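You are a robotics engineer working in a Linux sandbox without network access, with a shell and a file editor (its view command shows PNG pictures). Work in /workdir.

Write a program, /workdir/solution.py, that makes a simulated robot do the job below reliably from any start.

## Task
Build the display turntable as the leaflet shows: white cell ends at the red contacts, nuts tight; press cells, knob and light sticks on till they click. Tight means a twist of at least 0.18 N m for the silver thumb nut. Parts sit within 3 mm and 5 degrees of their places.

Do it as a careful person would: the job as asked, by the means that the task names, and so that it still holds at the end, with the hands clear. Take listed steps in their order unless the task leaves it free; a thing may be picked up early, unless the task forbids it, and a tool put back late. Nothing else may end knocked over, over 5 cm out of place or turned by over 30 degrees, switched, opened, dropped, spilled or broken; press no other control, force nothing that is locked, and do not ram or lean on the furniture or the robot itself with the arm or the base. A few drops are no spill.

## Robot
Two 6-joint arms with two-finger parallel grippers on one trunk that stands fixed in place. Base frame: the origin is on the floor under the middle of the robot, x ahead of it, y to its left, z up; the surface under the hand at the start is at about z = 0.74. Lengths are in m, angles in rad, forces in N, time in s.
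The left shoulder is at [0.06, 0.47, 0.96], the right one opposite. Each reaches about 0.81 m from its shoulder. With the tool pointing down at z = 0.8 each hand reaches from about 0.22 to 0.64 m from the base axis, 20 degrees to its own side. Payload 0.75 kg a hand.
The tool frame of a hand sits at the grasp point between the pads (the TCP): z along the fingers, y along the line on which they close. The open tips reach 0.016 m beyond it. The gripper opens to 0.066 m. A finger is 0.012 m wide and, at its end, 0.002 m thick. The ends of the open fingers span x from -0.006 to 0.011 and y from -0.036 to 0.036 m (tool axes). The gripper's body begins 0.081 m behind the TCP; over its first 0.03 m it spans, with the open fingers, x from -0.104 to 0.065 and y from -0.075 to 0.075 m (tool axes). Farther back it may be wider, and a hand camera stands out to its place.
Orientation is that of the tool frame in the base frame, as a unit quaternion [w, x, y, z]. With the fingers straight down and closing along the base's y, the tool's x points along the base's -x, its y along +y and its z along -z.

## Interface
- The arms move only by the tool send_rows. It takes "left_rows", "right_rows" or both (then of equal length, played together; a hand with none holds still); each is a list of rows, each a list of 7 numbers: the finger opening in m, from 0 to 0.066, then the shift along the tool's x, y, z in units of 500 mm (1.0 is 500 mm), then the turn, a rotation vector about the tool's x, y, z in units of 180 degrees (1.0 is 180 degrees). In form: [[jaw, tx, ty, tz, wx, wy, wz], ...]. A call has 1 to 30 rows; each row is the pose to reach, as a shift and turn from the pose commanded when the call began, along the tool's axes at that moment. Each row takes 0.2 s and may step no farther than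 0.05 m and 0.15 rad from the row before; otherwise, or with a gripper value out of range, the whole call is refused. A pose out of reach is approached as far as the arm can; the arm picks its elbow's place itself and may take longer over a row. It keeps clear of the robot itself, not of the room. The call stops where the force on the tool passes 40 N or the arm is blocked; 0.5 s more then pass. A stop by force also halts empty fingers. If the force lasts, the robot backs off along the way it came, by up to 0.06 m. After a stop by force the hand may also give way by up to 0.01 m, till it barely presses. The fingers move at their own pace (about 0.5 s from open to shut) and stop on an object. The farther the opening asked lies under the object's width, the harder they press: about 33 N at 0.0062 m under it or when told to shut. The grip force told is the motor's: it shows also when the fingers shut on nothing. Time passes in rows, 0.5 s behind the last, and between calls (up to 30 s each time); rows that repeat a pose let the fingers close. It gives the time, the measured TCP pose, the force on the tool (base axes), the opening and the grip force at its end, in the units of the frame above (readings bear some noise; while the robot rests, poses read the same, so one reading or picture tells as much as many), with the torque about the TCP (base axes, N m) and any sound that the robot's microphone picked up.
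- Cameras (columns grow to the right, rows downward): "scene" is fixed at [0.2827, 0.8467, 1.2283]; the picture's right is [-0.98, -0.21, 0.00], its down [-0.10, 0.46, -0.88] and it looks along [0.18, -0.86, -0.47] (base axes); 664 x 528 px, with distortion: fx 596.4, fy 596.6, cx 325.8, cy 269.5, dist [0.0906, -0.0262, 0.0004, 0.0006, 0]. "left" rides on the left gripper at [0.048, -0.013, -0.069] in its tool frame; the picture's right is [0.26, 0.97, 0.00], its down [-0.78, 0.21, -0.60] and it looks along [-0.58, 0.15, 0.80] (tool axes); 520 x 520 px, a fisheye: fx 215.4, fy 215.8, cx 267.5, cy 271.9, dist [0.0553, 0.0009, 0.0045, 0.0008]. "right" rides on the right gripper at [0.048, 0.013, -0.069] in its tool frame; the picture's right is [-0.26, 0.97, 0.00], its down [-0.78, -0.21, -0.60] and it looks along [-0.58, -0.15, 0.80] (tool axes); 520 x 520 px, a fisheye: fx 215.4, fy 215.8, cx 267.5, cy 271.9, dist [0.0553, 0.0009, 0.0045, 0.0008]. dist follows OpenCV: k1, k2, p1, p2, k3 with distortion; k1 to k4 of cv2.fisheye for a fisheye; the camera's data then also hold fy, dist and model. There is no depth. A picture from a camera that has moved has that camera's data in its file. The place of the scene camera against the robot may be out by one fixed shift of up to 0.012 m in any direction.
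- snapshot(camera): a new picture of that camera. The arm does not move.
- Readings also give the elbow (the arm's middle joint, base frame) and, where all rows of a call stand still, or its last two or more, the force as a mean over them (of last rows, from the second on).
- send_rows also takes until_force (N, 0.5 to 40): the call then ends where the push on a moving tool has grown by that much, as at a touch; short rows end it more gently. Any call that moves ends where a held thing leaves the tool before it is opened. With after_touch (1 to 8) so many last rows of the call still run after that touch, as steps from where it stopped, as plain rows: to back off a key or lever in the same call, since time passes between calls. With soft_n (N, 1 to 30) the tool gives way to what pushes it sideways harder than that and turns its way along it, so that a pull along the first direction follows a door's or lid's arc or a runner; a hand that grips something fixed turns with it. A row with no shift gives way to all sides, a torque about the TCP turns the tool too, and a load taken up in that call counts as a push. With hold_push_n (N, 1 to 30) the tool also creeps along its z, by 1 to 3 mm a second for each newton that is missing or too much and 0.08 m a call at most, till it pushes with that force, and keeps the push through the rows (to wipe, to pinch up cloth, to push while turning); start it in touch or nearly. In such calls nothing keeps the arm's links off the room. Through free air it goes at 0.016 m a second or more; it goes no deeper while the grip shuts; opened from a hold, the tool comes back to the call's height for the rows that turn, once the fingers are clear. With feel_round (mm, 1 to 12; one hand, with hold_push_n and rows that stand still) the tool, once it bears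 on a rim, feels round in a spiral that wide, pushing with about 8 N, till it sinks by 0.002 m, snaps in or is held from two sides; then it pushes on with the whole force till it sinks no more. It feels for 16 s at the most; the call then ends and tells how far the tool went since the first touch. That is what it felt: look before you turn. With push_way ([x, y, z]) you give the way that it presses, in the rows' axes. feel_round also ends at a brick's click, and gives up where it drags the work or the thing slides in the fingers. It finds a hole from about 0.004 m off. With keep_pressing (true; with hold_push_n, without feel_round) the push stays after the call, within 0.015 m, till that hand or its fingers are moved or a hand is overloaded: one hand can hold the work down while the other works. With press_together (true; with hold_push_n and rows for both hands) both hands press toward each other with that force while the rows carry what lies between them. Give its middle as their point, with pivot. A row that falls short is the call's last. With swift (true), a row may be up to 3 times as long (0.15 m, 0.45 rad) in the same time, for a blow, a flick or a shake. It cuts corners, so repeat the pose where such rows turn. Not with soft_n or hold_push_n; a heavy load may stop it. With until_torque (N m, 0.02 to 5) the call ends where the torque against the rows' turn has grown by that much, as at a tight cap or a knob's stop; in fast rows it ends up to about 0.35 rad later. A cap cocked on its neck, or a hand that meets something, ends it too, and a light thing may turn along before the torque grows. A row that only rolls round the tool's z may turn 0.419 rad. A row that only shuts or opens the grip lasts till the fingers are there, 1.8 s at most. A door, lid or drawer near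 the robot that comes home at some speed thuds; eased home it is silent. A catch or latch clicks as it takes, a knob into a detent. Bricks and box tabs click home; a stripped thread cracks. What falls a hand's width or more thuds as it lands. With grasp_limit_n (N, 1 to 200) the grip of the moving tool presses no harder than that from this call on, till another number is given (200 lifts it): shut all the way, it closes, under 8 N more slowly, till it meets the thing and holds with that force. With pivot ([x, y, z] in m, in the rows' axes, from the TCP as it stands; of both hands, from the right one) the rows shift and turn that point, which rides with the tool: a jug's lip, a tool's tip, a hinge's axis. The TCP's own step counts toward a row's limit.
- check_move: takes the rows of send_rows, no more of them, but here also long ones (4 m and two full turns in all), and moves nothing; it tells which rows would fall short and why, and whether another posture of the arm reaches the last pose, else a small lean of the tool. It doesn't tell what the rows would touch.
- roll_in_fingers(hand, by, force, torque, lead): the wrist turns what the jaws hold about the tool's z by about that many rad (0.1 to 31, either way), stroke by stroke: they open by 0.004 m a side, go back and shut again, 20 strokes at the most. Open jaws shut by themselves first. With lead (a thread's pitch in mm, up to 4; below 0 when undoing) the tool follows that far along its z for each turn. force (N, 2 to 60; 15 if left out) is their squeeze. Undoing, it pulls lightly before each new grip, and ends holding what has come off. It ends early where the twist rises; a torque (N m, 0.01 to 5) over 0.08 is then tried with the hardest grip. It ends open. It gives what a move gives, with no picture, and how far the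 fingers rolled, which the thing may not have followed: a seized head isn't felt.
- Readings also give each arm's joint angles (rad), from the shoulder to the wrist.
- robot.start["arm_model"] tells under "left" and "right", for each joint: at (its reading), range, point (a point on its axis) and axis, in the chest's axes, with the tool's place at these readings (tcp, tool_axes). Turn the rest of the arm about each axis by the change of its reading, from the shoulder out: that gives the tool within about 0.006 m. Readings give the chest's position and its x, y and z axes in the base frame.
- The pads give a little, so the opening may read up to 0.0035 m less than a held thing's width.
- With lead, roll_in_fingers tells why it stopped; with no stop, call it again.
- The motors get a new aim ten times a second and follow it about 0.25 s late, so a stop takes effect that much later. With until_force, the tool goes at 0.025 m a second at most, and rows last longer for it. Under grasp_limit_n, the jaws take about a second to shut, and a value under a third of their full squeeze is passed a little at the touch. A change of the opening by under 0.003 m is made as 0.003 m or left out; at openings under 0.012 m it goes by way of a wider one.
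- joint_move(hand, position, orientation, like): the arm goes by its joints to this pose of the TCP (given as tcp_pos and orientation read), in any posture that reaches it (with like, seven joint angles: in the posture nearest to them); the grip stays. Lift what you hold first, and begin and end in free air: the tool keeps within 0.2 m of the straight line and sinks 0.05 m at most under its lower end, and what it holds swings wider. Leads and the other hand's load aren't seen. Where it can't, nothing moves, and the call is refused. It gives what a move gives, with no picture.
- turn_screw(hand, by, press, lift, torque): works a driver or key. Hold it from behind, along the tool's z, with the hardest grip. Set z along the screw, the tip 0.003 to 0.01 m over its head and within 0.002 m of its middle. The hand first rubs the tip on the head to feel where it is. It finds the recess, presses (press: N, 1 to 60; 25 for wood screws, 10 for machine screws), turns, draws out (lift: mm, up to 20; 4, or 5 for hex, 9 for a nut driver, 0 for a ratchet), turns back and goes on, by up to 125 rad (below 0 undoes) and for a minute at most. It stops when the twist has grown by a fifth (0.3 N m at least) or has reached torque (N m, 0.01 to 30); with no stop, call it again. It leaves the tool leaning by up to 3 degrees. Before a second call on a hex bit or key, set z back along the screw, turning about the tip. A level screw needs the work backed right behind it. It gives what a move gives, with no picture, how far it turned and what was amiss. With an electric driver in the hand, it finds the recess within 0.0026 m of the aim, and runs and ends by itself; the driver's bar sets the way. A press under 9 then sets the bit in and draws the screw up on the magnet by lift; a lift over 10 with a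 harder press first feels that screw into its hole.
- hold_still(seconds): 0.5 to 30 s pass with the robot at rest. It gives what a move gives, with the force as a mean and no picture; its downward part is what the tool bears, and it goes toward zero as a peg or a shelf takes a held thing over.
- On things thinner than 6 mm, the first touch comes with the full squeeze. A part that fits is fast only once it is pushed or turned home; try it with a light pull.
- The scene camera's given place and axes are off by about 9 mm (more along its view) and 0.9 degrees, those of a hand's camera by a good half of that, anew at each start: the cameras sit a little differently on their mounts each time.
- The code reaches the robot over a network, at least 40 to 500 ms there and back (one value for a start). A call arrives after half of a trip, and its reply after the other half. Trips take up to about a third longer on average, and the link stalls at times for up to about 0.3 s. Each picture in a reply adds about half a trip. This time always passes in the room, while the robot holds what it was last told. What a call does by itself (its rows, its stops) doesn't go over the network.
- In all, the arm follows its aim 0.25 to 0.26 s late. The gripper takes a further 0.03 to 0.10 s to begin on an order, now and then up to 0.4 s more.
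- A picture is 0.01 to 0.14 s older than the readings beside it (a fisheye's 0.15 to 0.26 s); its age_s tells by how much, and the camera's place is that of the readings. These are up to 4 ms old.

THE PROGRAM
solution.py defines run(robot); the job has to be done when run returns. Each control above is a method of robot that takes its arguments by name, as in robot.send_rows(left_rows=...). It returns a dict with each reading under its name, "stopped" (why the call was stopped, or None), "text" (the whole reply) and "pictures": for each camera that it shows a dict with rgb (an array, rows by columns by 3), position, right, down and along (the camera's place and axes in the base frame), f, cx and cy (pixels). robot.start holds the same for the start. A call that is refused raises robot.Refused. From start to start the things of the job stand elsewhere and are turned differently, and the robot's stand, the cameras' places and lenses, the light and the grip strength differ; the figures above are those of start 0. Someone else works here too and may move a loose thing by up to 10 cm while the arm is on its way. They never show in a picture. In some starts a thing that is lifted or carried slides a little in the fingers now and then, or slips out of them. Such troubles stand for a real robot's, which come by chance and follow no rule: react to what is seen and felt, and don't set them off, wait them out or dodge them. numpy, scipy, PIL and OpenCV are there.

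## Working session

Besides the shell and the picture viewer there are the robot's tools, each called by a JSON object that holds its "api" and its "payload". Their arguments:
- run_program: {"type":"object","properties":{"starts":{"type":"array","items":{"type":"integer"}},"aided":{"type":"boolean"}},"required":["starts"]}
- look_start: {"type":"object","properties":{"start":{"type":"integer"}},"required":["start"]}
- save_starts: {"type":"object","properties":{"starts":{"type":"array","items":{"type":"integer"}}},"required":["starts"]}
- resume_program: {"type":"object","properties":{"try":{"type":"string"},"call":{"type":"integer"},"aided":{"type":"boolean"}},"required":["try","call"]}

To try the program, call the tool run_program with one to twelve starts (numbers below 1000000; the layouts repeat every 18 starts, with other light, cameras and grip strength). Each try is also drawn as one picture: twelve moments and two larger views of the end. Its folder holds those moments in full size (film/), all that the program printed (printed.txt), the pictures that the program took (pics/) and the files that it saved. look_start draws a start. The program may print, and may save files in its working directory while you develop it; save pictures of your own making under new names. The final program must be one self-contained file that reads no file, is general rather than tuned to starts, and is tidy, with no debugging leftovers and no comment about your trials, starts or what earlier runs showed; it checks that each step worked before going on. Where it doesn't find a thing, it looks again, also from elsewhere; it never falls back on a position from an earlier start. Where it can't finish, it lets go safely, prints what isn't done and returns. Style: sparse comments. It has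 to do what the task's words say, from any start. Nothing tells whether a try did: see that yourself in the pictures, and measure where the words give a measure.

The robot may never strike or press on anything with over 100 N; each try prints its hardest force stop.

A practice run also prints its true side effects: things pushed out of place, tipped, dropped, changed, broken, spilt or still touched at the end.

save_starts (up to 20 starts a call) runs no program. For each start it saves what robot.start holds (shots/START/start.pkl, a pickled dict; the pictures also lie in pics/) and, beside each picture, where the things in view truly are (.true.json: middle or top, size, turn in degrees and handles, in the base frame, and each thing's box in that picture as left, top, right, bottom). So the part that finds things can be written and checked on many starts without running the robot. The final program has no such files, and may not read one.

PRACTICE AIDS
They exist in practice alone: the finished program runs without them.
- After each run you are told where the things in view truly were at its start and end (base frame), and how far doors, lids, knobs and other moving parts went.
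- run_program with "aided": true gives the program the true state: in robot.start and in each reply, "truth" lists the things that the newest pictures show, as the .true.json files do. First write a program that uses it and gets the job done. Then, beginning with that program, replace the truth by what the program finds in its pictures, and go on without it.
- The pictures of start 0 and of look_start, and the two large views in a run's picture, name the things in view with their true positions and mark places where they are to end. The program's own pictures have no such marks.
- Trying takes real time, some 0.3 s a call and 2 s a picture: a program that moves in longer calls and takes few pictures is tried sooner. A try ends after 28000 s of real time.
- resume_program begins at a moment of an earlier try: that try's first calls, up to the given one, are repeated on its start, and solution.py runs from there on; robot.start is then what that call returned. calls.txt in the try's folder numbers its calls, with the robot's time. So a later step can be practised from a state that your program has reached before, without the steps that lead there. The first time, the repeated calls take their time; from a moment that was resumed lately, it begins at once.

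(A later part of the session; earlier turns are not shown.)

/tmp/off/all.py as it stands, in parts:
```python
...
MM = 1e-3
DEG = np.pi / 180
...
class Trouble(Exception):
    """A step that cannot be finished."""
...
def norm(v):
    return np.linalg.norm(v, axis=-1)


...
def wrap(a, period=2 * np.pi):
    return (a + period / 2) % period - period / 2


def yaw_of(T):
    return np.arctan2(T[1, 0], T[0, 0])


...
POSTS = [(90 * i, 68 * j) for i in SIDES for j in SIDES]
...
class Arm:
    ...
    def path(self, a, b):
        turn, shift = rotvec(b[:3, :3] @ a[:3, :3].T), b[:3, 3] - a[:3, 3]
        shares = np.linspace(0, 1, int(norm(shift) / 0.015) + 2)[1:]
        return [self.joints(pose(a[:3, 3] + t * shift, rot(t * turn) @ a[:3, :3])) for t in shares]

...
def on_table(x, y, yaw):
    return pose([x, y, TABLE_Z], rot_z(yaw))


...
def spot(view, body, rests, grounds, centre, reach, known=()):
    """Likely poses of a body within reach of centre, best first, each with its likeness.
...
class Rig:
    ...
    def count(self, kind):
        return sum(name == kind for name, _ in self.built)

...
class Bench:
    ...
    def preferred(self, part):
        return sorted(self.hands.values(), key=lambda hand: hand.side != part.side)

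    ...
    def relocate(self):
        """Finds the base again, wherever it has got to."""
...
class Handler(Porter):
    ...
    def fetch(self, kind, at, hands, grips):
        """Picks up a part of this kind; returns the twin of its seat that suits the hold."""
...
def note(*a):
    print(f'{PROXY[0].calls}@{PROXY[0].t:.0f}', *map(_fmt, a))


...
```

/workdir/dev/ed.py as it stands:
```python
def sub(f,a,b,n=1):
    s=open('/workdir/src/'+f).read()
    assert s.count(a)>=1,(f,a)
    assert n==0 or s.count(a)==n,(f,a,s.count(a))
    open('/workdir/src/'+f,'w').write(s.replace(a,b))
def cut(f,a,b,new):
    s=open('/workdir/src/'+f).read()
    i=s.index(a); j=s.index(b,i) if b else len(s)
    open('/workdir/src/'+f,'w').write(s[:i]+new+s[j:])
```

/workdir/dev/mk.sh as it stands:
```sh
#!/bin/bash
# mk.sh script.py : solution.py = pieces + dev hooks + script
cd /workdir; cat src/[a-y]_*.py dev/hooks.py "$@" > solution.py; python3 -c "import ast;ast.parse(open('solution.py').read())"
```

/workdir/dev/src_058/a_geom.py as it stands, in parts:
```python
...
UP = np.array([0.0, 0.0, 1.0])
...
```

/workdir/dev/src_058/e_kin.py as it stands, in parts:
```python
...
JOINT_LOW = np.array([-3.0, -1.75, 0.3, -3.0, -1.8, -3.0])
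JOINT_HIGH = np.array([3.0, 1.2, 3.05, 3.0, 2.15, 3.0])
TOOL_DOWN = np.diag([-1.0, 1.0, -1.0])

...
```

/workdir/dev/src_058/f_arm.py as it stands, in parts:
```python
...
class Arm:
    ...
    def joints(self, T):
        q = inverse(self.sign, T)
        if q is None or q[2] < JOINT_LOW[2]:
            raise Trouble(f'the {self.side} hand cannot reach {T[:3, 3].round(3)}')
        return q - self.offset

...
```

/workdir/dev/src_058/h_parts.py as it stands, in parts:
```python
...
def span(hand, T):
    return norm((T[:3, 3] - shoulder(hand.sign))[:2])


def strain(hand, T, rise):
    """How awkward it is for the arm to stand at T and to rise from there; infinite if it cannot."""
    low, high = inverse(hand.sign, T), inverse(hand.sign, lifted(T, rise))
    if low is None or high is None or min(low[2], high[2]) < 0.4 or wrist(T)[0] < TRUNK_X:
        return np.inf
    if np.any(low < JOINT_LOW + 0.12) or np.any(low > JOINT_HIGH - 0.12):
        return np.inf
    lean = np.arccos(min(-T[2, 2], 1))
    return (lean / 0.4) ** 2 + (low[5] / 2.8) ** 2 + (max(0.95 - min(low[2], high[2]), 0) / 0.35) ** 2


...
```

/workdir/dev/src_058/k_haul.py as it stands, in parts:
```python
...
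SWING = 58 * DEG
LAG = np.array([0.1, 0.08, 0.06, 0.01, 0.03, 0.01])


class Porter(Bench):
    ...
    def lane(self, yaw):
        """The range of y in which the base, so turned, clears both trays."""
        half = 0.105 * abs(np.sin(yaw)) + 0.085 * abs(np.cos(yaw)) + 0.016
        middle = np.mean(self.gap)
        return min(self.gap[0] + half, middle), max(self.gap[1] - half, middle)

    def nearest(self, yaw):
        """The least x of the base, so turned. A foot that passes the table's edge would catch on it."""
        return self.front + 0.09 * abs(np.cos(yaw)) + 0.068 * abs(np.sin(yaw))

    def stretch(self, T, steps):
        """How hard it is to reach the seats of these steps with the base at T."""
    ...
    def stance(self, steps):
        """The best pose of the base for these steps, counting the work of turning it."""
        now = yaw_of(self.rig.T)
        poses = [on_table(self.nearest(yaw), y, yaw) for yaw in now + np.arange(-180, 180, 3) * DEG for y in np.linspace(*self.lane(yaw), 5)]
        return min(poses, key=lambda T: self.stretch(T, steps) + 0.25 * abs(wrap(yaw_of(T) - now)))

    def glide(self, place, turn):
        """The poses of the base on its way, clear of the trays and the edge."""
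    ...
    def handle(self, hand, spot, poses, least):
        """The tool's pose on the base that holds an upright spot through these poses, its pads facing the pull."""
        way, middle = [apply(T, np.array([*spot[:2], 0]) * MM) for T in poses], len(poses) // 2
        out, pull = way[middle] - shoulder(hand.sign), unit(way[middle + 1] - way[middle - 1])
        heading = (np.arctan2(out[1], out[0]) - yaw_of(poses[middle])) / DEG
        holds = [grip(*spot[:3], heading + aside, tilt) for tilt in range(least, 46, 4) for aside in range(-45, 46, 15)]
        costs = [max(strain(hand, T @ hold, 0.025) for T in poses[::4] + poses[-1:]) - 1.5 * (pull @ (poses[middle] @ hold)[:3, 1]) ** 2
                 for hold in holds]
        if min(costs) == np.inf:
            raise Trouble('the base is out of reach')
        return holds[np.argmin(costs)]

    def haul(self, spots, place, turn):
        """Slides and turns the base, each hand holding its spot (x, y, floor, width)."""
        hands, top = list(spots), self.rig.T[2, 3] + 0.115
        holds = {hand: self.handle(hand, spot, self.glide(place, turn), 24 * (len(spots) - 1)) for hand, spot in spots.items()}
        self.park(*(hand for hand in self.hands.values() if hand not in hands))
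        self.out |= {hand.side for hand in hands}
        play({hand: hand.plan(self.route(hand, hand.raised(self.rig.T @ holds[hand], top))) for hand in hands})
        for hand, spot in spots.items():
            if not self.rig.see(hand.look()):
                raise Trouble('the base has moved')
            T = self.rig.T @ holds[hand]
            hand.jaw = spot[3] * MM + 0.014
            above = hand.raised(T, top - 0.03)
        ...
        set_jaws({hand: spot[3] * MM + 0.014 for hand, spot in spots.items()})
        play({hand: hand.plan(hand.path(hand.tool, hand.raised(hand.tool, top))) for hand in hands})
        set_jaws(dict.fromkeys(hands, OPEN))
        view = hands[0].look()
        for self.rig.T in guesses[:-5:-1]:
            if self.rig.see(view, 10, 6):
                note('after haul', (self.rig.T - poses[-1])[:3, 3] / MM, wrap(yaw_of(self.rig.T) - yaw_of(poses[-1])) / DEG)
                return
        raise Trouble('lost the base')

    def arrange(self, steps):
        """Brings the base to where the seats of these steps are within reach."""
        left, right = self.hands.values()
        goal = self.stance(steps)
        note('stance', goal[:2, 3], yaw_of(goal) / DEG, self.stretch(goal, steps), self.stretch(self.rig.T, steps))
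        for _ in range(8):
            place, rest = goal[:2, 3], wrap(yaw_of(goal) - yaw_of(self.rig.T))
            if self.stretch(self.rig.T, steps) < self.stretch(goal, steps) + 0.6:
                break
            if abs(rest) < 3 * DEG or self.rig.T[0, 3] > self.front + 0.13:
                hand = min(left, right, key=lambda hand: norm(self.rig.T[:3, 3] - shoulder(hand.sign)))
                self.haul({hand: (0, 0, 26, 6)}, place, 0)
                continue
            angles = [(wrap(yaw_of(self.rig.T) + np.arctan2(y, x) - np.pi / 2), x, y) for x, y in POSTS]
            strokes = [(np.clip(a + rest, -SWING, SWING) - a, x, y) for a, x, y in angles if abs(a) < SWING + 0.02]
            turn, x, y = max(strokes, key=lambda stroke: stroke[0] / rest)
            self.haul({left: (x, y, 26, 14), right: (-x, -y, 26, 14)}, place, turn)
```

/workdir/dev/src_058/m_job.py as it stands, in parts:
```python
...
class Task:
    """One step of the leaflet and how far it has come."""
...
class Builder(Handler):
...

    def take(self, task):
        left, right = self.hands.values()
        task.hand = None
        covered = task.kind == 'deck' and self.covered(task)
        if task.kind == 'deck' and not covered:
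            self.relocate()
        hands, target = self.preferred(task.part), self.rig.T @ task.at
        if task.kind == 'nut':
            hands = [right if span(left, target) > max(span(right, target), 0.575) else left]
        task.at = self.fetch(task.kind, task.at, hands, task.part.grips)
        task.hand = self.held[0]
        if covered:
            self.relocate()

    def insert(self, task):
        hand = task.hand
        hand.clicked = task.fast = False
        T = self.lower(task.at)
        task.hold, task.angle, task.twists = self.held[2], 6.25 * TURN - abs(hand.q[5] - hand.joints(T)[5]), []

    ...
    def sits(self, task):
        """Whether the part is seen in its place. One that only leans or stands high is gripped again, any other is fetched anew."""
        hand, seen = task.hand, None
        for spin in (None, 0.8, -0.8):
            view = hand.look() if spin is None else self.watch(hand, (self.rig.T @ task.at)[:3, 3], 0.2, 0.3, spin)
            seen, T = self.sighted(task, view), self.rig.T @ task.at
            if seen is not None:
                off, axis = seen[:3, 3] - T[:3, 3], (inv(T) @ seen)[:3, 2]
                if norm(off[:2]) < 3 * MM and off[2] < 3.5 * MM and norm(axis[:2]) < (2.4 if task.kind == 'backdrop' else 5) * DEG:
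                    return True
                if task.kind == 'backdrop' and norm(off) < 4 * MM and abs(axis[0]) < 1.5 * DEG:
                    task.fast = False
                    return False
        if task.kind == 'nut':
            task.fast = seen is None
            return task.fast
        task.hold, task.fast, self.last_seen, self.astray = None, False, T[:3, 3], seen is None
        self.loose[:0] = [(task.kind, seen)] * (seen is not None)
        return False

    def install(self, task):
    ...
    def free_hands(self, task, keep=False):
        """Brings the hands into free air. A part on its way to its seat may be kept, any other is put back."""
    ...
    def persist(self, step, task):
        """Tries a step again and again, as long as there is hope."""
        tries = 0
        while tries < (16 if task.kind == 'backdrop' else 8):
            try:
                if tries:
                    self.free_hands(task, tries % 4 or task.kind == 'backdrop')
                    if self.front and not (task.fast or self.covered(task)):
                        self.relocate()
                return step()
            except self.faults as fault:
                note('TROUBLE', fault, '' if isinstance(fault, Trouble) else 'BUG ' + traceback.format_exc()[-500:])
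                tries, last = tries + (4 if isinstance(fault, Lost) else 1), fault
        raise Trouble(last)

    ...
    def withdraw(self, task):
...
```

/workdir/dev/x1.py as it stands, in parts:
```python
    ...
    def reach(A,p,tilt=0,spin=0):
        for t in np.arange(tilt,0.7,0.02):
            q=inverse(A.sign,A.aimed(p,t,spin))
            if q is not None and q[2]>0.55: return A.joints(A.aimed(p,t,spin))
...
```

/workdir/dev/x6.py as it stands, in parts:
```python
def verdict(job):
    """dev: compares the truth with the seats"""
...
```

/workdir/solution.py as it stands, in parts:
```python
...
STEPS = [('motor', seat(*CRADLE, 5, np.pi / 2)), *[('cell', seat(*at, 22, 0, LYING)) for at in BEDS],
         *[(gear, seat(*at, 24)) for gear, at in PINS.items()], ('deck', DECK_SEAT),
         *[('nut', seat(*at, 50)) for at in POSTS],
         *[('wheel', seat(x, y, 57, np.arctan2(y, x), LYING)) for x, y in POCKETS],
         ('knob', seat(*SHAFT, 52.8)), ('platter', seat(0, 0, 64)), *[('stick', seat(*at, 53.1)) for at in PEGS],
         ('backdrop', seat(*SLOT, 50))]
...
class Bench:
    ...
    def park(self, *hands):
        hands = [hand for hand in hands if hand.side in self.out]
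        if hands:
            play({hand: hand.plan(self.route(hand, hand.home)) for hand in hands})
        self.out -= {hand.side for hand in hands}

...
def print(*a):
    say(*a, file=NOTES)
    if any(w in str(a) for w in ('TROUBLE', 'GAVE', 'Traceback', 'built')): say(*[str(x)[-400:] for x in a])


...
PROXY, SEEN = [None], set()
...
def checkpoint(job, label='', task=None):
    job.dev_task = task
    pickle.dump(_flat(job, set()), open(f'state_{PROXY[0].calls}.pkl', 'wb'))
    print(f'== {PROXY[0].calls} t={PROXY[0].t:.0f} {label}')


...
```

```bash
cd /workdir && cat > /tmp/e1.py <<'EOF'
import sys; sys.path.insert(0,'dev')
from ed import *
sub('h_parts.py',"    if np.any(low < JOINT_LOW + 0.12) or np.any(low > JOINT_HIGH - 0.12):","    if np.any(low < JOINT_LOW + MARGIN) or np.any(low > JOINT_HIGH - MARGIN):")
sub('e_kin.py',"TOOL_DOWN =","MARGIN = np.array([0.12, 0.06, 0.12, 0.12, 0.12, 0.12])\nTOOL_DOWN =")
sub('k_haul.py',"LAG = np.array([0.1, 0.08, 0.06, 0.01, 0.03, 0.01])\n","LAG = np.array([0.1, 0.08, 0.06, 0.01, 0.03, 0.01])\nHUBS = {'orange': (0, 0, 48, 16), 'deck': (0, 0, 51.5, 30), 'platter': (0, 0, 72.5, 43)}\n")
sub('k_haul.py','''        """The best pose of the base for these steps, counting the work of turning it."""
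        now = yaw_of(self.rig.T)
        poses = [on_table(self.nearest(yaw), y, yaw) for yaw in now + np.arange(-180, 180, 3) * DEG for y in np.linspace(*self.lane(yaw), 5)]
''','''        """The best pose of the base for these steps, counting the work of turning it. The deck hides the posts that it is turned by."""
        now = yaw_of(self.rig.T)
        yaws = [now] if self.rig.count('deck') else now + np.arange(-180, 180, 3) * DEG
        poses = [on_table(self.nearest(yaw), y, yaw) for yaw in yaws for y in np.linspace(*self.lane(yaw), 5)]
''')
sub('k_haul.py','''        if min(costs) == np.inf:
            raise Trouble('the base is out of reach')
        return holds[np.argmin(costs)]
''','''        return holds[np.argmin(costs)] if min(costs) < np.inf else None
''')
sub('k_haul.py','''        """The tool's pose on the base that holds an upright spot through these poses, its pads facing the pull."""''','''        """The tool's pose on the base that holds an upright spot through these poses, its pads facing the pull, or None."""''')
sub('k_haul.py','''        """Slides and turns the base, each hand holding its spot (x, y, floor, width)."""
        hands, top = list(spots), self.rig.T[2, 3] + 0.115
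        holds = {hand: self.handle(hand, spot, self.glide(place, turn), 24 * (len(spots) - 1)) for hand, spot in spots.items()}
''','''        """Slides and turns the base, each hand holding its spot (x, y, floor, width); tells whether the arms reach that far."""
        hands, top = list(spots), self.rig.T[2, 3] + 0.089 + max(spot[2] for spot in spots.values()) * MM
        holds = {hand: self.handle(hand, spot, self.glide(place, turn), 24 * (len(spots) - 1)) for hand, spot in spots.items()}
        if any(hold is None for hold in holds.values()):
            return False
''')
sub('k_haul.py',"""/ DEG)
                return
        raise Trouble('lost the base')""","""/ DEG)
                return True
        raise Trouble('lost the base')""")
cut('k_haul.py','    def arrange(self, steps):',None,'''    def moves(self, place, rest):
        """The hauls that bring the base nearer to this place and turn, the best first."""
        left, right = self.hands.values()
        here, yaw = self.rig.T[:2, 3], yaw_of(self.rig.T)
        if abs(rest) > 3 * DEG and here[0] < self.front + 0.13:
            angles = [(wrap(yaw + np.arctan2(y, x) - np.pi / 2), x, y) for x, y in POSTS]
            strokes = [(np.clip(a + rest, -SWING, SWING) - a, x, y) for a, x, y in angles if abs(a) < SWING + 0.02]
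            turn, x, y = max(strokes, key=lambda stroke: stroke[0] / rest)
            for share in (1, 0.7, 0.45, 0.25):
                yield {left: (x, y, 26, 14), right: (-x, -y, 26, 14)}, place, share * turn
            place = np.array([self.nearest(yaw), np.clip(0, *self.lane(yaw))])
        hub = [(0, 0, 26, 6), *(HUBS[kind] for kind, _ in self.rig.built if kind in HUBS)][-1]
        for hand in sorted((left, right), key=lambda hand: span(hand, self.rig.T)) if norm(place - here) > 2.5 * MM else ():
            yield {hand: hub}, place, 0

    def arrange(self, steps):
        """Brings the base to where the seats of these steps are within reach."""
        goal = self.stance(steps)
        note('stance', goal[:2, 3], yaw_of(goal) / DEG, self.stretch(goal, steps), self.stretch(self.rig.T, steps))
        for _ in range(10):
            moves = self.moves(goal[:2, 3], wrap(yaw_of(goal) - yaw_of(self.rig.T)))
            if self.stretch(self.rig.T, steps) < self.stretch(goal, steps) + 0.6 or not any(self.haul(*move) for move in moves):
                break
''')
sub('m_job.py','''        hands, target = self.preferred(task.part), self.rig.T @ task.at
        if task.kind == 'nut':
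            hands = [right if span(left, target) > max(span(right, target), 0.575) else left]
        task.at = self.fetch(task.kind, task.at, hands, task.part.grips)
''','''        if not (covered or self.takers(task)):
            self.relocate()
            self.arrange([(task.kind, task.at)])
        if not self.takers(task):
            raise Trouble(f'the seat of the {task.part.name} is out of reach')
        task.at = self.fetch(task.kind, task.at, self.takers(task), task.part.grips)
''')
sub('m_job.py','''    def take(self, task):
        left, right = self.hands.values()
        task.hand = None
''','''    def takers(self, task):
        """The hands that reach the seat, the better one first."""
        part, target = task.part, self.rig.T @ task.at
        hands = [hand for hand in self.preferred(part)
                 if any(strain(hand, target @ twin @ hold, part.entry + 0.012) < np.inf for hold in part.grips for twin in part.twins)]
        return sorted(hands, key=lambda hand: max(span(hand, target), 0.575))[:1] if task.kind == 'nut' else hands

    def take(self, task):
        task.hand = None
''')
EOF
python3 /tmp/e1.py && grep -n "len(hands)" src/*.py; cat dev/x12.py; cat dev/off.py; cat dev/resume.txt
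```

```text
src/l_build.py:44:                if len(hands) == 1:


def verdict(job):
    seen = {}
    for hand in job.hands.values():
        if job.rig.T is not None and not job.held:
            job.watch(hand, job.rig.T[:3, 3] + 0.05 * UP, 0.3); seen[hand.side] = PROXY[0].truth
    job.park(*job.hands.values())
    print('built', len(job.rig.built), 'backdrop', [t['tilt'] for tr in seen.values() for t in tr if 'backdrop' in t['name']])


def main(robot):
    """goes on from a checkpoint for some steps"""
    folder, call, upto = open('/workdir/dev/resume.txt').read().split()
    job = restore(robot, folder, int(call))
    del STEPS[99:]
    for step in STEPS[len(job.rig.built):int(upto)]:
        task = Task(*step)
        job.persist(lambda: job.install(task), task)
        checkpoint(job, f'done {len(job.rig.built) - 1}')
    verdict(job)
"""offline job from a checkpoint"""
import os,glob,re,sys
sys.path.insert(0,'/workdir/dev'); os.makedirs('/tmp/off',exist_ok=True); os.chdir('/tmp/off')
open('/tmp/off/all.py','w').write(''.join(open(f).read() for f in sorted(glob.glob('/workdir/src/[a-y]_*.py'))+['/workdir/dev/hooks.py']))
exec(compile(open('/tmp/off/all.py').read(),'/tmp/off/all.py','exec'))
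print=say
class Fake:
    start={}; Refused=RuntimeError
def job_at(run,k):
    ks=[int(re.findall(r'\d+',f)[-1]) for f in glob.glob(f'/workdir/runs/{run}/state_*.pkl')]
    job=restore(Fake(),run,max([x for x in ks if x<=k] or [min(ks)]))
    if not hasattr(job,'flats'):
        first=restore(Fake(),run,min(ks))
        job.flats=[T[:3,3]*[1,1,0] for kind,T in first.loose if kind in ('motor','orange','blue','green','knob','nut')]
    return job
054_start62 278 298 7
```

```bash
cd /workdir && python3 - <<'EOF'
import sys; sys.path.insert(0,'dev')
from ed import *
sub('l_build.py',"                if len(hands) == 1:","                if kind == 'nut' and len(hands) == 1:")
EOF
cat dev/x15.py | head -60; sed -n 70,140p dev/hooks.py
```

```text
def print(*a):
    say(*a, file=NOTES)
    if any(w in str(a) for w in ('FAILED', 'Traceback', 'built')): say(*[str(x)[-200:] for x in a])


def main(robot):
    """a whole build in which parts are let go of on their way"""
    CAP[0] = 2300
    job = Builder(PROXY[0])
    job.persist(job.explore, Task(*STEPS[0])); checkpoint(job, 'explored')
    rng = np.random.default_rng(int(abs(robot.start['left_tcp_pos'][0]) * 1e5) + SEED)
    lower = lambda at: Handler.lower(job, at)

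    def dropping(at):
        if armed:
            armed.clear()
            if rng.random() < 0.7:
                INJECT.update(share=rng.uniform(0.05, 1), least=6)
            else:
                hand, part, hold = job.held
                job.hover(hand, job.rig.T @ at @ hold, part.entry + 0.014)
                job.sight(at)
                INJECT.update(share=rng.uniform(0, 1), least=1)
                hand.line(lifted(hand.tool, -0.008), 0.003)
        return lower(at)
    Builder.lower = lambda self, at: dropping(at)
    for step in STEPS[:7]:
        task = Task(*step)
        armed = [1] * bool(rng.random() < ODDS.get(task.kind, 0.35))
        case = bool(armed)
        if case: note('#### case', task.kind)
        try:
            job.persist(job.prepare, task)
            job.persist(lambda: job.install(task), task)
            if case: note('#### RECOVERED', task.kind)
        except Trouble as e:
            note('#### FAILED', task.kind, e)
            try: job.free_hands(task)
            except Trouble: pass
            job.astray, job.rejected = False, []
            if task.kind == 'deck': return
            job.rig.built.append((task.kind, task.at))
        checkpoint(job, f'done {len(job.rig.built) - 1}')
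    job.watch(job.hands['left'], job.rig.T[:3, 3] + 0.05 * UP, 0.3)
    job.park(*job.hands.values())
    print('built')


SEED = 1
ODDS = dict(motor=0.3, cell=0.45, orange=0.2, blue=0.2, green=0.2, deck=1)

def locate(view, body, T, shift, turn, others=(), axes=np.eye(3)):
    f = _locate(view, body, T, shift, turn, others, axes)
    name = next((k for k, v in globals().items() if v is body), '?')
    LOG.append(dict(call=view.call, name=name, prior=T, T=f.T, seen=f.seen, score=f.score, count=f.count, shift=shift, turn=turn,
                    others=[(next((k for k, v in globals().items() if v is b), '?'), at) for b, at in others]))
    return f


def log_fit(view, body, f, others):
    name = next((k for k, v in globals().items() if v is body), '?')
    LOG.append(dict(call=view.call, name=name, T=view.hand.camera(view.q) @ f.T, seen=f.T, score=f.score, count=f.count,
                    others=[(next((k for k, v in globals().items() if v is b), '?'), at) for b, at in others]))


_look = Hand.look
VIEWS = {}


def _dev_look(self):
    v = _look(self)
    v.call = PROXY[0].calls
    pic = PROXY[0].last['pictures'][self.side]
    VIEWS[v.call] = dict(side=self.side, pic={k: (cv2.imencode('.png', x)[1] if k == 'rgb' else x) for k, x in pic.items()}, q=v.q,
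                         cam=self.camera(v.q), mount=self.mount, w=self.width, truth=PROXY[0].truth)
    return v


Hand.look = _dev_look


def _flat(o, memo):
    if isinstance(o, Proxy): return ('@', 'robot')
    if isinstance(o, type): return None
    if isinstance(o, Part): return ('@', 'part', next(k for k, v in PARTS.items() if v is o))
    if isinstance(o, Body): return ('@', 'body', next(k for k, v in globals().items() if v is o))
    if isinstance(o, (Hand, Rig, Bench, Fit, View, Task)):
        if id(o) in memo: return ('@', 'ref', id(o))
        memo.add(id(o))
        d = dict(hand=o.hand, q=o.q) if isinstance(o, View) else o.__dict__
        return ('@', 'obj', id(o), type(o).__name__, {k: _flat(v, memo) for k, v in d.items()})
    if isinstance(o, (list, tuple)): return type(o)(_flat(x, memo) for x in o)
    if isinstance(o, dict): return {k: _flat(v, memo) for k, v in o.items()}
    return o


def _unflat(o, memo):
    if isinstance(o, tuple) and len(o) > 1 and isinstance(o[0], str) and o[0] == '@':
        if o[1] == 'robot': return PROXY[0]
        if o[1] == 'part': return PARTS[o[2]]
        if o[1] == 'body': return globals()[o[2]]
        if o[1] == 'ref': return memo[o[2]]
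        x = memo[o[2]] = object.__new__(globals()[o[3]])
        for k, v in o[4].items(): x.__dict__[k] = _unflat(v, memo)
        return x
    if isinstance(o, (list, tuple)): return type(o)(_unflat(x, memo) for x in o)
    if isinstance(o, dict): return {k: _unflat(v, memo) for k, v in o.items()}
    return o


def checkpoint(job, label='', task=None):
    job.dev_task = task
    pickle.dump(_flat(job, set()), open(f'state_{PROXY[0].calls}.pkl', 'wb'))
    print(f'== {PROXY[0].calls} t={PROXY[0].t:.0f} {label}')


def restore(robot, folder, call):
    PROXY[0] = Proxy(robot, call)
    job = _unflat(pickle.load(open(f'/workdir/runs/{folder}/state_{call}.pkl', 'rb')), {})
    job.faults = Trouble, robot.Refused, ValueError, IndexError
    return job
```

```bash
cd /workdir && grep -n -A3 "^class Trouble\|^class Lost\|^class Stopped" src/a_geom.py && head -20 src/a_geom.py
```

```text
16:class Trouble(Exception):
17-    """A step that cannot be finished."""
18-
19-
20:class Lost(Trouble):
21-    """A part that a whole search has not found."""
22-
23-
24:class Stopped(Trouble):
25-    """A move that the robot broke off."""
26-
27-
from functools import cached_property
from itertools import product

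import cv2
import numpy as np
from scipy import fft
from scipy.optimize import least_squares
from scipy.spatial import ConvexHull
from scipy.spatial.transform import Rotation

MM = 1e-3
DEG = np.pi / 180
UP = np.array([0.0, 0.0, 1.0])


class Trouble(Exception):
    """A step that cannot be finished."""


class Lost(Trouble):
```

```bash
cd /workdir && python3 - <<'EOF'
import sys; sys.path.insert(0,'dev')
from ed import *
sub('a_geom.py','''class Stopped(Trouble):''','''class Afar(Trouble):
    """A pose that the arm cannot take."""


class Stopped(Trouble):''')
sub('f_arm.py',"raise Trouble(f'the {self.side} hand cannot reach","raise Afar(f'the {self.side} hand cannot reach")
sub('m_job.py',"""        tries = 0
        while tries <""","""        tries, last = 0, None
        while tries <""")
sub('m_job.py',"self.free_hands(task, tries % 4 or task.kind == 'backdrop')","self.free_hands(task, (tries % 4 or task.kind == 'backdrop') and not (tries > 1 and isinstance(last, Afar)))")
EOF
cat > dev/x16.py <<'EOF'


def main(robot):
    """a whole build in which the base is pushed away now and then"""
    job = Builder(PROXY[0])
    job.persist(job.explore, Task(*STEPS[0])); checkpoint(job, 'explored')
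    rng = np.random.default_rng(int(abs(robot.start['left_tcp_pos'][0]) * 1e5))
    when = [rng.choice([4, 5, 6]), rng.choice([7, 8, 9, 10]), rng.choice([11, 15, 16, 17, 19])]
    when.pop(rng.integers(0, 3))
    for k, step in enumerate(STEPS):
        task = Task(*step)
        try:
            if k in when:
                old = job.rig.T
                for _ in range(5):
                    place = old[:2, 3] + [rng.uniform(0.04, 0.09), rng.uniform(-0.02, 0.02)]
                    try:
                        if any(job.haul(*m) for m in job.moves(place, 0)):
                            break
                    except Trouble as e:
                        note('#### push trouble', e); job.free_hands(task); job.relocate()
                note('#### pushed before', k, (job.rig.T - old)[:3, 3] / MM)
                job.park(*job.hands.values())
                if rng.random() < 0.6:
                    job.rig.T = old; note('#### untold')
            job.persist(job.prepare, task)
            job.persist(lambda: job.install(task), task)
        except Trouble as e:
            print('GAVE UP', task.kind, e); break
        checkpoint(job, f'done {len(job.rig.built) - 1}')
    job.withdraw(task)
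    verdict(job)
EOF
sed -n 1,10p dev/x6.py > /tmp/v.py; cat /tmp/v.py dev/x16.py > /tmp/x16.py; dev/mk.sh /tmp/x16.py; tail -45 solution.py | head -20; python3 dev/strip.py /tmp/stripped.py
```

```text
def log_pose(*a):
    POSES.append(a)


def verdict(job):
    """dev: compares the truth with the seats"""
    seen = {}
    for hand in job.hands.values():
        if job.rig.T is not None and not job.held:
            job.watch(hand, job.rig.T[:3, 3] + 0.05 * UP, 0.3); seen[hand.side] = PROXY[0].truth
    job.park(*job.hands.values())
    pickle.dump(seen, open('end.pkl', 'wb'))


def main(robot):
    """a whole build in which the base is pushed away now and then"""
    job = Builder(PROXY[0])
    job.persist(job.explore, Task(*STEPS[0])); checkpoint(job, 'explored')
    rng = np.random.default_rng(int(abs(robot.start['left_tcp_pos'][0]) * 1e5))
undefined set() unused {'__len__'} lines 2234 longest 145
```

```bash
cd /workdir && sed -n 1,11p dev/x6.py > /tmp/v.py; tail -2 /tmp/v.py; cat /tmp/v.py dev/x16.py > /tmp/x16.py; dev/mk.sh /tmp/x16.py; cp -r src dev/src_059
```

```text
    pickle.dump(seen, open('end.pkl', 'wb'))
    print('built', len(job.rig.built), 'backdrop', [t['tilt'] for tr in seen.values() for t in tr if 'backdrop' in t['name']])
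```

{"api": "run_program", "payload": {"starts": [86,91,83,85,95,96,97,98], "aided": true}}

```text
start 86: the program ran to its end; ended at 1604 s after 1043 calls; force stops 0; side effects: none; picture: runs/059_start86/film.png
truly, at the start (base frame, m): turntable base middle [0.452, 0.127, 0.77], turned -114.0 degrees; gear motor middle [0.385, -0.15, 0.757], turned 0.0 degrees; green gear middle [0.46, -0.072, 0.754], turned -90.0 degrees; blue gear middle [0.385, -0.072, 0.754], turned -90.0 degrees; orange gear middle [0.543, -0.072, 0.768], turned -90.0 degrees; plywood deck middle [0.477, 0.415, 0.763], turned -91.0 degrees; red wheel middle [0.314, 0.508, 0.751], turned -91.0 degrees; red wheel middle [0.313, 0.448, 0.751], turned -91.0 degrees; red wheel middle [0.311, 0.388, 0.751], turned -91.0 degrees; red wheel middle [0.31, 0.328, 0.751], turned -91.0 degrees; round platter middle [0.547, -0.215, 0.767], turned -13.0 degrees; green backdrop middle [0.595, 0.412, 0.794], turned -91.0 degrees; round cell middle [0.304, -0.105, 0.757], turned -90.0 degrees; round cell middle [0.304, -0.205, 0.757], turned -90.0 degrees; silver thumb nut middle [0.359, 0.507, 0.752], turned -91.0 degrees; silver thumb nut middle [0.358, 0.447, 0.752], turned -91.0 degrees
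truly, at the end (base frame, m): turntable base middle [0.441, 0.154, 0.77], turned -81.0 degrees; gear motor middle [0.446, 0.087, 0.759], turned 9.0 degrees; orange gear middle [0.44, 0.154, 0.788], turned -69.0 degrees; plywood deck middle [0.44, 0.155, 0.794], turned -81.0 degrees; red wheel middle [0.433, 0.199, 0.798], turned 9.0 degrees; red wheel middle [0.396, 0.148, 0.798], turned 99.0 degrees; red wheel middle [0.484, 0.163, 0.798], turned -80.0 degrees; red wheel middle [0.447, 0.112, 0.798], turned -171.0 degrees; round platter middle [0.547, -0.215, 0.767], turned -13.0 degrees; green backdrop middle [0.595, 0.412, 0.794], turned -91.0 degrees; silver thumb nut middle [0.522, 0.076, 0.799], turned -154.0 degrees; silver thumb nut middle [0.36, 0.233, 0.799], turned -145.0 degrees; silver thumb nut middle [0.494, 0.254, 0.799], turned -115.0 degrees; silver thumb nut middle [0.388, 0.055, 0.799], turned -141.0 degrees; speed knob middle [0.377, 0.104, 0.803], turned 10.0 degrees; light stick middle [0.592, 0.512, 0.775], turned -91.0 degrees
176@293 TROUBLE a pose was out of reach 
417@640 TROUBLE the base has moved 
433@669 TROUBLE the right hand cannot reach [0.46 0.06 0.82] 
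856@1341 TROUBLE the base has moved 
1000@1546 TROUBLE the platter cannot be picked up 
1029@1578 TROUBLE the platter cannot be picked up 
GAVE UP platter the platter cannot be picked up
built 16 backdrop [0, 0]

start 91: the program ran to its end; ended at 1741 s after 1141 calls; force stops 0; side effects: none; picture: runs/059_start91/film.png
truly, at the start (base frame, m): turntable base middle [0.556, 0.069, 0.77], turned -103.0 degrees; gear motor middle [0.485, -0.2, 0.757], turned 0.0 degrees; green gear middle [0.56, -0.122, 0.754], turned -90.0 degrees; blue gear middle [0.485, -0.122, 0.754], turned -90.0 degrees; orange gear middle [0.643, -0.122, 0.768], turned -90.0 degrees; plywood deck middle [0.555, 0.365, 0.763], turned -90.0 degrees; red wheel middle [0.39, 0.455, 0.751], turned -90.0 degrees; red wheel middle [0.39, 0.395, 0.751], turned -90.0 degrees; red wheel middle [0.39, 0.335, 0.751], turned -90.0 degrees; red wheel middle [0.39, 0.275, 0.751], turned -90.0 degrees; round platter middle [0.669, -0.299, 0.766], turned 172.0 degrees; green backdrop middle [0.673, 0.365, 0.794], turned -90.0 degrees; round cell middle [0.404, -0.155, 0.757], turned -90.0 degrees; round cell middle [0.404, -0.255, 0.757], turned -90.0 degrees; silver thumb nut middle [0.435, 0.455, 0.752], turned -90.0 degrees; silver thumb nut middle [0.435, 0.395, 0.752], turned -90.0 degrees
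truly, at the end (base frame, m): turntable base middle [0.397, 0.053, 0.77], turned -100.0 degrees; gear motor middle [0.381, -0.013, 0.759], turned -10.0 degrees; plywood deck middle [0.397, 0.054, 0.794], turned -101.0 degrees; round platter middle [0.396, 0.053, 0.817], turned -153.0 degrees; green backdrop middle [0.471, 0.04, 0.841], turned -101.0 degrees; round cell middle [0.431, 0.116, 0.763], turned -100.0 degrees; silver thumb nut middle [0.448, -0.047, 0.799], turned -179.0 degrees; silver thumb nut middle [0.48, 0.13, 0.799], turned -135.0 degrees; silver thumb nut middle [0.346, 0.154, 0.799], turned -151.0 degrees; silver thumb nut middle [0.314, -0.023, 0.799], turned -177.0 degrees; speed knob middle [0.321, 0.027, 0.803], turned -54.0 degrees; light stick middle [0.413, 0.14, 0.825], turned -86.0 degrees; light stick middle [0.381, -0.033, 0.825], turned -175.0 degrees; deck tray middle [0.524, 0.367, 0.753], turned -90.0 degrees; gear tray middle [0.525, -0.205, 0.747], turned -90.0 degrees
538@830 TROUBLE the nut has left the fingers 
built 20 backdrop [1, 1]

start 83: the program ran to its end; ended at 3625 s after 1913 calls; force stops 1, the hardest at 40 N; side effects: none; picture: runs/059_start83/film.png
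truly, at the start (base frame, m): turntable base middle [0.406, -0.069, 0.77], turned 144.0 degrees; gear motor middle [0.39, -0.346, 0.757], turned -1.0 degrees; green gear middle [0.466, -0.269, 0.754], turned -91.0 degrees; blue gear middle [0.391, -0.268, 0.754], turned -91.0 degrees; orange gear middle [0.549, -0.27, 0.768], turned -91.0 degrees; plywood deck middle [0.455, 0.215, 0.763], turned -90.0 degrees; red wheel middle [0.29, 0.305, 0.751], turned -90.0 degrees; red wheel middle [0.29, 0.245, 0.751], turned -90.0 degrees; red wheel middle [0.29, 0.185, 0.751], turned -90.0 degrees; red wheel middle [0.29, 0.125, 0.751], turned -90.0 degrees; round platter middle [0.567, -0.488, 0.764], turned -9.0 degrees; green backdrop middle [0.573, 0.215, 0.794], turned -90.0 degrees; round cell middle [0.31, -0.3, 0.757], turned -91.0 degrees; round cell middle [0.308, -0.4, 0.757], turned -91.0 degrees; silver thumb nut middle [0.335, 0.305, 0.752], turned -90.0 degrees; silver thumb nut middle [0.335, 0.245, 0.752], turned -90.0 degrees
truly, at the end (base frame, m): turntable base middle [0.354, -0.041, 0.77], turned 103.0 degrees; plywood deck middle [0.353, -0.041, 0.794], turned 103.0 degrees; round platter middle [0.355, -0.041, 0.817], turned 65.0 degrees; green backdrop middle [0.283, -0.057, 0.841], turned -77.0 degrees; round cell middle [0.348, -0.113, 0.763], turned 103.0 degrees; round cell middle [0.391, -0.103, 0.763], turned 102.0 degrees; silver thumb nut middle [0.44, -0.114, 0.799], turned -98.0 degrees; silver thumb nut middle [0.308, -0.144, 0.799], turned -39.0 degrees; silver thumb nut middle [0.4, 0.061, 0.799], turned -115.0 degrees; silver thumb nut middle [0.268, 0.031, 0.799], turned -140.0 degrees; speed knob middle [0.413, 0.013, 0.803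], turned -34.0 degrees; light stick middle [0.334, 0.045, 0.825], turned -77.0 degrees; light stick middle [0.373, -0.127, 0.825], turned 180.0 degrees; gear tray middle [0.43, -0.352, 0.747], turned -91.0 degrees; deck tray middle [0.425, 0.215, 0.753], turned -90.0 degrees
1000@2112 TROUBLE stopped in row 15 (left hand): the force on the tool passed its limit at 40 N (the readings are from after the stop); the commanded pose is now the measured one 
built 20 backdrop [2, 2]

start 85: the program ran to its end; ended at 1983 s after 1078 calls; force stops 0; side effects: none; picture: runs/059_start85/film.png
truly, at the start (base frame, m): turntable base middle [0.414, -0.065, 0.77], turned -159.0 degrees; gear motor middle [0.429, -0.389, 0.757], turned 115.0 degrees; green gear middle [0.475, -0.262, 0.754], turned -94.0 degrees; blue gear middle [0.4, -0.257, 0.754], turned -94.0 degrees; orange gear middle [0.558, -0.268, 0.768], turned -94.0 degrees; plywood deck middle [0.455, 0.215, 0.763], turned -90.0 degrees; red wheel middle [0.29, 0.305, 0.751], turned -90.0 degrees; red wheel middle [0.29, 0.245, 0.751], turned -90.0 degrees; red wheel middle [0.29, 0.185, 0.751], turned -90.0 degrees; red wheel middle [0.29, 0.125, 0.751], turned -90.0 degrees; round platter middle [0.614, -0.419, 0.761], turned -57.0 degrees; green backdrop middle [0.573, 0.215, 0.794], turned -90.0 degrees; round cell middle [0.317, -0.283, 0.757], turned -94.0 degrees; round cell middle [0.31, -0.383, 0.757], turned -94.0 degrees; silver thumb nut middle [0.335, 0.305, 0.752], turned -90.0 degrees; silver thumb nut middle [0.335, 0.245, 0.752], turned -90.0 degrees
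truly, at the end (base frame, m): turntable base middle [0.493, -0.054, 0.77], turned 91.0 degrees; plywood deck middle [0.492, -0.053, 0.794], turned 91.0 degrees; round platter middle [0.492, -0.055, 0.817], turned -10.0 degrees; green backdrop middle [0.42, -0.054, 0.841], turned -90.0 degrees; silver thumb nut middle [0.562, -0.143, 0.799], turned -124.0 degrees; silver thumb nut middle [0.426, -0.145, 0.799], turned -76.0 degrees; silver thumb nut middle [0.424, 0.035, 0.799], turned -130.0 degrees; silver thumb nut middle [0.56, 0.037, 0.799], turned -116.0 degrees; speed knob middle [0.562, -0.012, 0.803], turned 16.0 degrees; light stick middle [0.493, -0.141, 0.825], turned -163.0 degrees; light stick middle [0.491, 0.035, 0.825], turned -147.0 degrees; gear tray middle [0.434, -0.342, 0.747], turned -94.0 degrees; deck tray middle [0.424, 0.215, 0.753], turned -90.0 degrees
629@1164 TROUBLE the base has moved 
838@1546 TROUBLE the base has moved 
854@1582 TROUBLE the right hand cannot reach [ 0.56 -0.01  0.83] 
built 20 backdrop [2, 2]

start 95: the program ran to its end; ended at 1783 s after 967 calls; force stops 2, the hardest at 40 N; side effects: tt nut3 on the floor; picture: runs/059_start95/film.png
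truly, at the start (base frame, m): turntable base middle [0.509, 0.034, 0.77], turned 20.0 degrees; gear motor middle [0.551, -0.254, 0.757], turned -179.0 degrees; green gear middle [0.585, -0.17, 0.754], turned -92.0 degrees; blue gear middle [0.51, -0.168, 0.754], turned -92.0 degrees; orange gear middle [0.668, -0.173, 0.768], turned -92.0 degrees; plywood deck middle [0.555, 0.315, 0.763], turned -90.0 degrees; red wheel middle [0.39, 0.405, 0.751], turned -90.0 degrees; red wheel middle [0.39, 0.345, 0.751], turned -90.0 degrees; red wheel middle [0.39, 0.285, 0.751], turned -90.0 degrees; red wheel middle [0.39, 0.225, 0.751], turned -90.0 degrees; round platter middle [0.69, -0.32, 0.765], turned -117.0 degrees; green backdrop middle [0.673, 0.315, 0.794], turned -90.0 degrees; round cell middle [0.428, -0.198, 0.757], turned -92.0 degrees; round cell middle [0.424, -0.298, 0.757], turned -92.0 degrees; silver thumb nut middle [0.435, 0.405, 0.752], turned -90.0 degrees; silver thumb nut middle [0.435, 0.345, 0.752], turned -90.0 degrees
truly, at the end (base frame, m): turntable base middle [0.404, -0.111, 0.779], turned -79.0 degrees; orange gear middle [0.404, -0.109, 0.796], turned -49.0 degrees; plywood deck middle [0.403, -0.109, 0.803], turned -79.0 degrees; red wheel middle [0.39, 0.405, 0.751], turned -90.0 degrees; red wheel middle [0.39, 0.345, 0.751], turned -90.0 degrees; red wheel middle [0.39, 0.285, 0.751], turned -90.0 degrees; round platter middle [0.691, -0.321, 0.766], turned -115.0 degrees; green backdrop middle [0.673, 0.315, 0.794], turned -90.0 degrees; silver thumb nut middle [0.453, -0.008, 0.799], turned -126.0 degrees; silver thumb nut middle [0.319, -0.034, 0.802], turned -120.0 degrees; silver thumb nut middle [0.355, -0.21, 0.816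], turned -155.0 degrees; speed knob middle [0.535, -0.363, 0.753], turned 5.0 degrees; light stick middle [0.668, 0.415, 0.775], turned -90.0 degrees; light stick middle [0.668, 0.215, 0.775], turned -90.0 degrees; deck tray middle [0.525, 0.315, 0.753], turned -90.0 degrees; gear tray middle [0.546, -0.257, 0.747], turned -91.0 degrees
191@364 TROUBLE stopped in row 7 (right hand): the held thing left the tool; the commanded pose is now the measured one 
755@1329 TROUBLE the base has moved 
758@1333 TROUBLE stopped in row 6 (right hand): the force on the tool passed its limit at 40 N (the readings are from after the stop); the commanded pose is now the measured one 
761@1338 TROUBLE stopped in row 6 (right hand): the force on the tool passed its limit at 40 N (the readings are from after the stop); the commanded pose is now the measured one 
764@1344 TROUBLE stopped in row 12 (right hand): the held thing left the tool; the commanded pose is now the measured one 
953@1748 TROUBLE the thumb nut is nowhere to be seen 
GAVE UP nut the thumb nut is nowhere to be seen
built 10 backdrop [0, 0]

start 96: the program ran to its end; ended at 2106 s after 1122 calls; force stops 0; side effects: none; picture: runs/059_start96/film.png
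truly, at the start (base frame, m): turntable base middle [0.489, 0.081, 0.77], turned -160.0 degrees; gear motor middle [0.437, -0.19, 0.757], turned -83.0 degrees; green gear middle [0.525, -0.115, 0.754], turned -91.0 degrees; blue gear middle [0.45, -0.114, 0.754], turned -91.0 degrees; orange gear middle [0.608, -0.116, 0.768], turned -91.0 degrees; plywood deck middle [0.505, 0.365, 0.763], turned -90.0 degrees; red wheel middle [0.34, 0.455, 0.751], turned -90.0 degrees; red wheel middle [0.34, 0.395, 0.751], turned -90.0 degrees; red wheel middle [0.34, 0.335, 0.751], turned -90.0 degrees; red wheel middle [0.34, 0.275, 0.751], turned -90.0 degrees; round platter middle [0.662, -0.268, 0.763], turned 34.0 degrees; green backdrop middle [0.623, 0.365, 0.794], turned -90.0 degrees; round cell middle [0.369, -0.146, 0.757], turned -91.0 degrees; round cell middle [0.368, -0.246, 0.757], turned -91.0 degrees; silver thumb nut middle [0.385, 0.455, 0.752], turned -90.0 degrees; silver thumb nut middle [0.385, 0.395, 0.752], turned -90.0 degrees
truly, at the end (base frame, m): turntable base middle [0.488, -0.038, 0.778], turned -54.0 degrees; orange gear middle [0.49, -0.037, 0.796], turned -6.0 degrees; plywood deck middle [0.489, -0.036, 0.803], turned -54.0 degrees; red wheel middle [0.34, 0.455, 0.751], turned -90.0 degrees; red wheel middle [0.34, 0.395, 0.751], turned -90.0 degrees; red wheel middle [0.34, 0.335, 0.751], turned -90.0 degrees; red wheel middle [0.34, 0.275, 0.751], turned -90.0 degrees; round platter middle [0.688, -0.332, 0.763], turned 33.0 degrees; green backdrop middle [0.623, 0.365, 0.794], turned -90.0 degrees; silver thumb nut middle [0.492, 0.077, 0.799], turned -126.0 degrees; silver thumb nut middle [0.383, -0.002, 0.814], turned -108.0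 degrees; silver thumb nut middle [0.414, -0.039, 0.814], turned -107.0 degrees; speed knob middle [0.513, -0.356, 0.752], turned 104.0 degrees; light stick middle [0.618, 0.465, 0.775], turned -90.0 degrees; light stick middle [0.618, 0.265, 0.775], turned -90.0 degrees; deck tray middle [0.475, 0.365, 0.753], turned -90.0 degrees
362@608 TROUBLE the base has moved 
378@641 TROUBLE the right hand cannot reach [ 0.47 -0.    0.81] 
717@1240 TROUBLE stopped in row 5 (left hand): the held thing left the tool; the commanded pose is now the measured one 
963@1826 TROUBLE the base has moved 
983@1865 TROUBLE the base has moved 
1003@1903 TROUBLE the base has moved 
1040@1951 TROUBLE the base has moved 
1060@1989 TROUBLE the base has moved 
1080@2026 TROUBLE the base has moved 
1100@2064 TROUBLE the base has moved 
GAVE UP nut the base has moved
built 9 backdrop [0, 0]

start 97: the program ran to its end; ended at 1831 s after 1069 calls; force stops 0; side effects: none; picture: runs/059_start97/film.png
truly, at the start (base frame, m): turntable base middle [0.409, 0.067, 0.77], turned 27.0 degrees; gear motor middle [0.399, -0.189, 0.757], turned 62.0 degrees; green gear middle [0.46, -0.122, 0.754], turned -90.0 degrees; blue gear middle [0.385, -0.122, 0.754], turned -90.0 degrees; orange gear middle [0.543, -0.122, 0.768], turned -90.0 degrees; plywood deck middle [0.464, 0.361, 0.763], turned -90.0 degrees; red wheel middle [0.299, 0.45, 0.751], turned -90.0 degrees; red wheel middle [0.299, 0.39, 0.751], turned -90.0 degrees; red wheel middle [0.299, 0.33, 0.751], turned -90.0 degrees; red wheel middle [0.3, 0.27, 0.751], turned -90.0 degrees; round platter middle [0.521, -0.24, 0.767], turned -80.0 degrees; green backdrop middle [0.582, 0.362, 0.794], turned -90.0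 degrees; round cell middle [0.304, -0.155, 0.757], turned -90.0 degrees; round cell middle [0.304, -0.255, 0.757], turned -90.0 degrees; silver thumb nut middle [0.344, 0.451, 0.752], turned -90.0 degrees; silver thumb nut middle [0.344, 0.391, 0.752], turned -90.0 degrees
truly, at the end (base frame, m): turntable base middle [0.358, 0.045, 0.77], turned -102.0 degrees; gear motor middle [0.34, -0.02, 0.759], turned -12.0 degrees; plywood deck middle [0.358, 0.045, 0.794], turned -103.0 degrees; round platter middle [0.359, 0.046, 0.817], turned -48.0 degrees; green backdrop middle [0.432, 0.028, 0.841], turned -103.0 degrees; round cell middle [0.351, 0.116, 0.763], turned -103.0 degrees; round cell middle [0.394, 0.107, 0.763], turned -101.0 degrees; silver thumb nut middle [0.31, 0.147, 0.799], turned -169.0 degrees; silver thumb nut middle [0.443, 0.119, 0.799], turned -133.0 degrees; silver thumb nut middle [0.273, -0.029, 0.799], turned -163.0 degrees; silver thumb nut middle [0.406, -0.057, 0.799], turned -166.0 degrees; speed knob middle [0.281, 0.021, 0.803], turned -57.0 degrees; light stick middle [0.339, -0.041, 0.825], turned -103.0 degrees; light stick middle [0.377, 0.131, 0.825], turned 168.0 degrees; deck tray middle [0.434, 0.361, 0.753], turned -90.0 degrees; gear tray middle [0.425, -0.206, 0.747], turned -90.0 degrees
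330@575 TROUBLE the base has moved 
346@609 TROUBLE the right hand cannot reach [0.46 0.01 0.82] 
built 20 backdrop [2, 2]

start 98: the program ran to its end; ended at 2732 s after 1377 calls; force stops 3, the hardest at 48 N; side effects: none; picture: runs/059_start98/film.png
truly, at the start (base frame, m): turntable base middle [0.474, -0.008, 0.77], turned -168.0 degrees; gear motor middle [0.435, -0.3, 0.757], turned 0.0 degrees; green gear middle [0.51, -0.222, 0.754], turned -90.0 degrees; blue gear middle [0.435, -0.222, 0.754], turned -90.0 degrees; orange gear middle [0.593, -0.222, 0.768], turned -90.0 degrees; plywood deck middle [0.502, 0.267, 0.763], turned -87.0 degrees; red wheel middle [0.332, 0.349, 0.751], turned -87.0 degrees; red wheel middle [0.335, 0.289, 0.751], turned -87.0 degrees; red wheel middle [0.338, 0.229, 0.751], turned -87.0 degrees; red wheel middle [0.341, 0.169, 0.751], turned -87.0 degrees; round platter middle [0.597, -0.356, 0.767], turned 126.0 degrees; green backdrop middle [0.62, 0.273, 0.794], turned -87.0 degrees; round cell middle [0.354, -0.255, 0.757], turned -90.0 degrees; round cell middle [0.354, -0.355, 0.757], turned -90.0 degrees; silver thumb nut middle [0.377, 0.351, 0.752], turned -87.0 degrees; silver thumb nut middle [0.38, 0.291, 0.752], turned -87.0 degrees
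truly, at the end (base frame, m): turntable base middle [0.367, -0.049, 0.77], turned -87.0 degrees; gear motor middle [0.366, -0.115, 0.759], turned 3.0 degrees; orange gear middle [0.368, -0.048, 0.788], turned -57.0 degrees; plywood deck middle [0.368, -0.049, 0.794], turned -87.0 degrees; red wheel middle [0.332, 0.349, 0.751], turned -87.0 degrees; red wheel middle [0.335, 0.289, 0.751], turned -87.0 degrees; red wheel middle [0.338, 0.229, 0.751], turned -87.0 degrees; red wheel middle [0.341, 0.169, 0.751], turned -87.0 degrees; round platter middle [0.597, -0.356, 0.767], turned 126.0 degrees; green backdrop middle [0.62, 0.273, 0.794], turned -87.0 degrees; silver thumb nut middle [0.295, 0.038, 0.799], turned -160.0 degrees; silver thumb nut middle [0.431, 0.045, 0.799], turned -130.0 degrees; silver thumb nut middle [0.304, -0.142, 0.799], turned 165.0 degrees; silver thumb nut middle [0.275, -0.039, 0.748], turned -109.0 degrees; speed knob middle [0.463, -0.369, 0.752], turned 176.0 degrees; light stick middle [0.61, 0.373, 0.775], turned -87.0 degrees
155@305 TROUBLE stopped in row 2 (right hand): the held thing left the tool; the commanded pose is now the measured one 
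209@412 TROUBLE stopped in row 5 (right hand): the held thing left the tool; the commanded pose is now the measured one 
722@1292 TROUBLE the base has moved 
725@1296 TROUBLE stopped in row 5 (right hand): the force on the tool passed its limit at 40 N (the readings are from after the stop); the commanded pose is now the measured one 
741@1330 TROUBLE the thumb nut has slipped 
1147@2249 TROUBLE stopped in row 6 (right hand): the force on the tool passed its limit at 48 N (the readings are from after the stop); the commanded pose is now the measured one 
1177@2317 TROUBLE stopped in row 5 (right hand): the force on the tool passed its limit at 47 N (the readings are from after the stop); the commanded pose is now the measured one 
1363@2703 TROUBLE the thumb nut is nowhere to be seen 
GAVE UP nut the thumb nut is nowhere to be seen
built 10 backdrop [0, 0]
```

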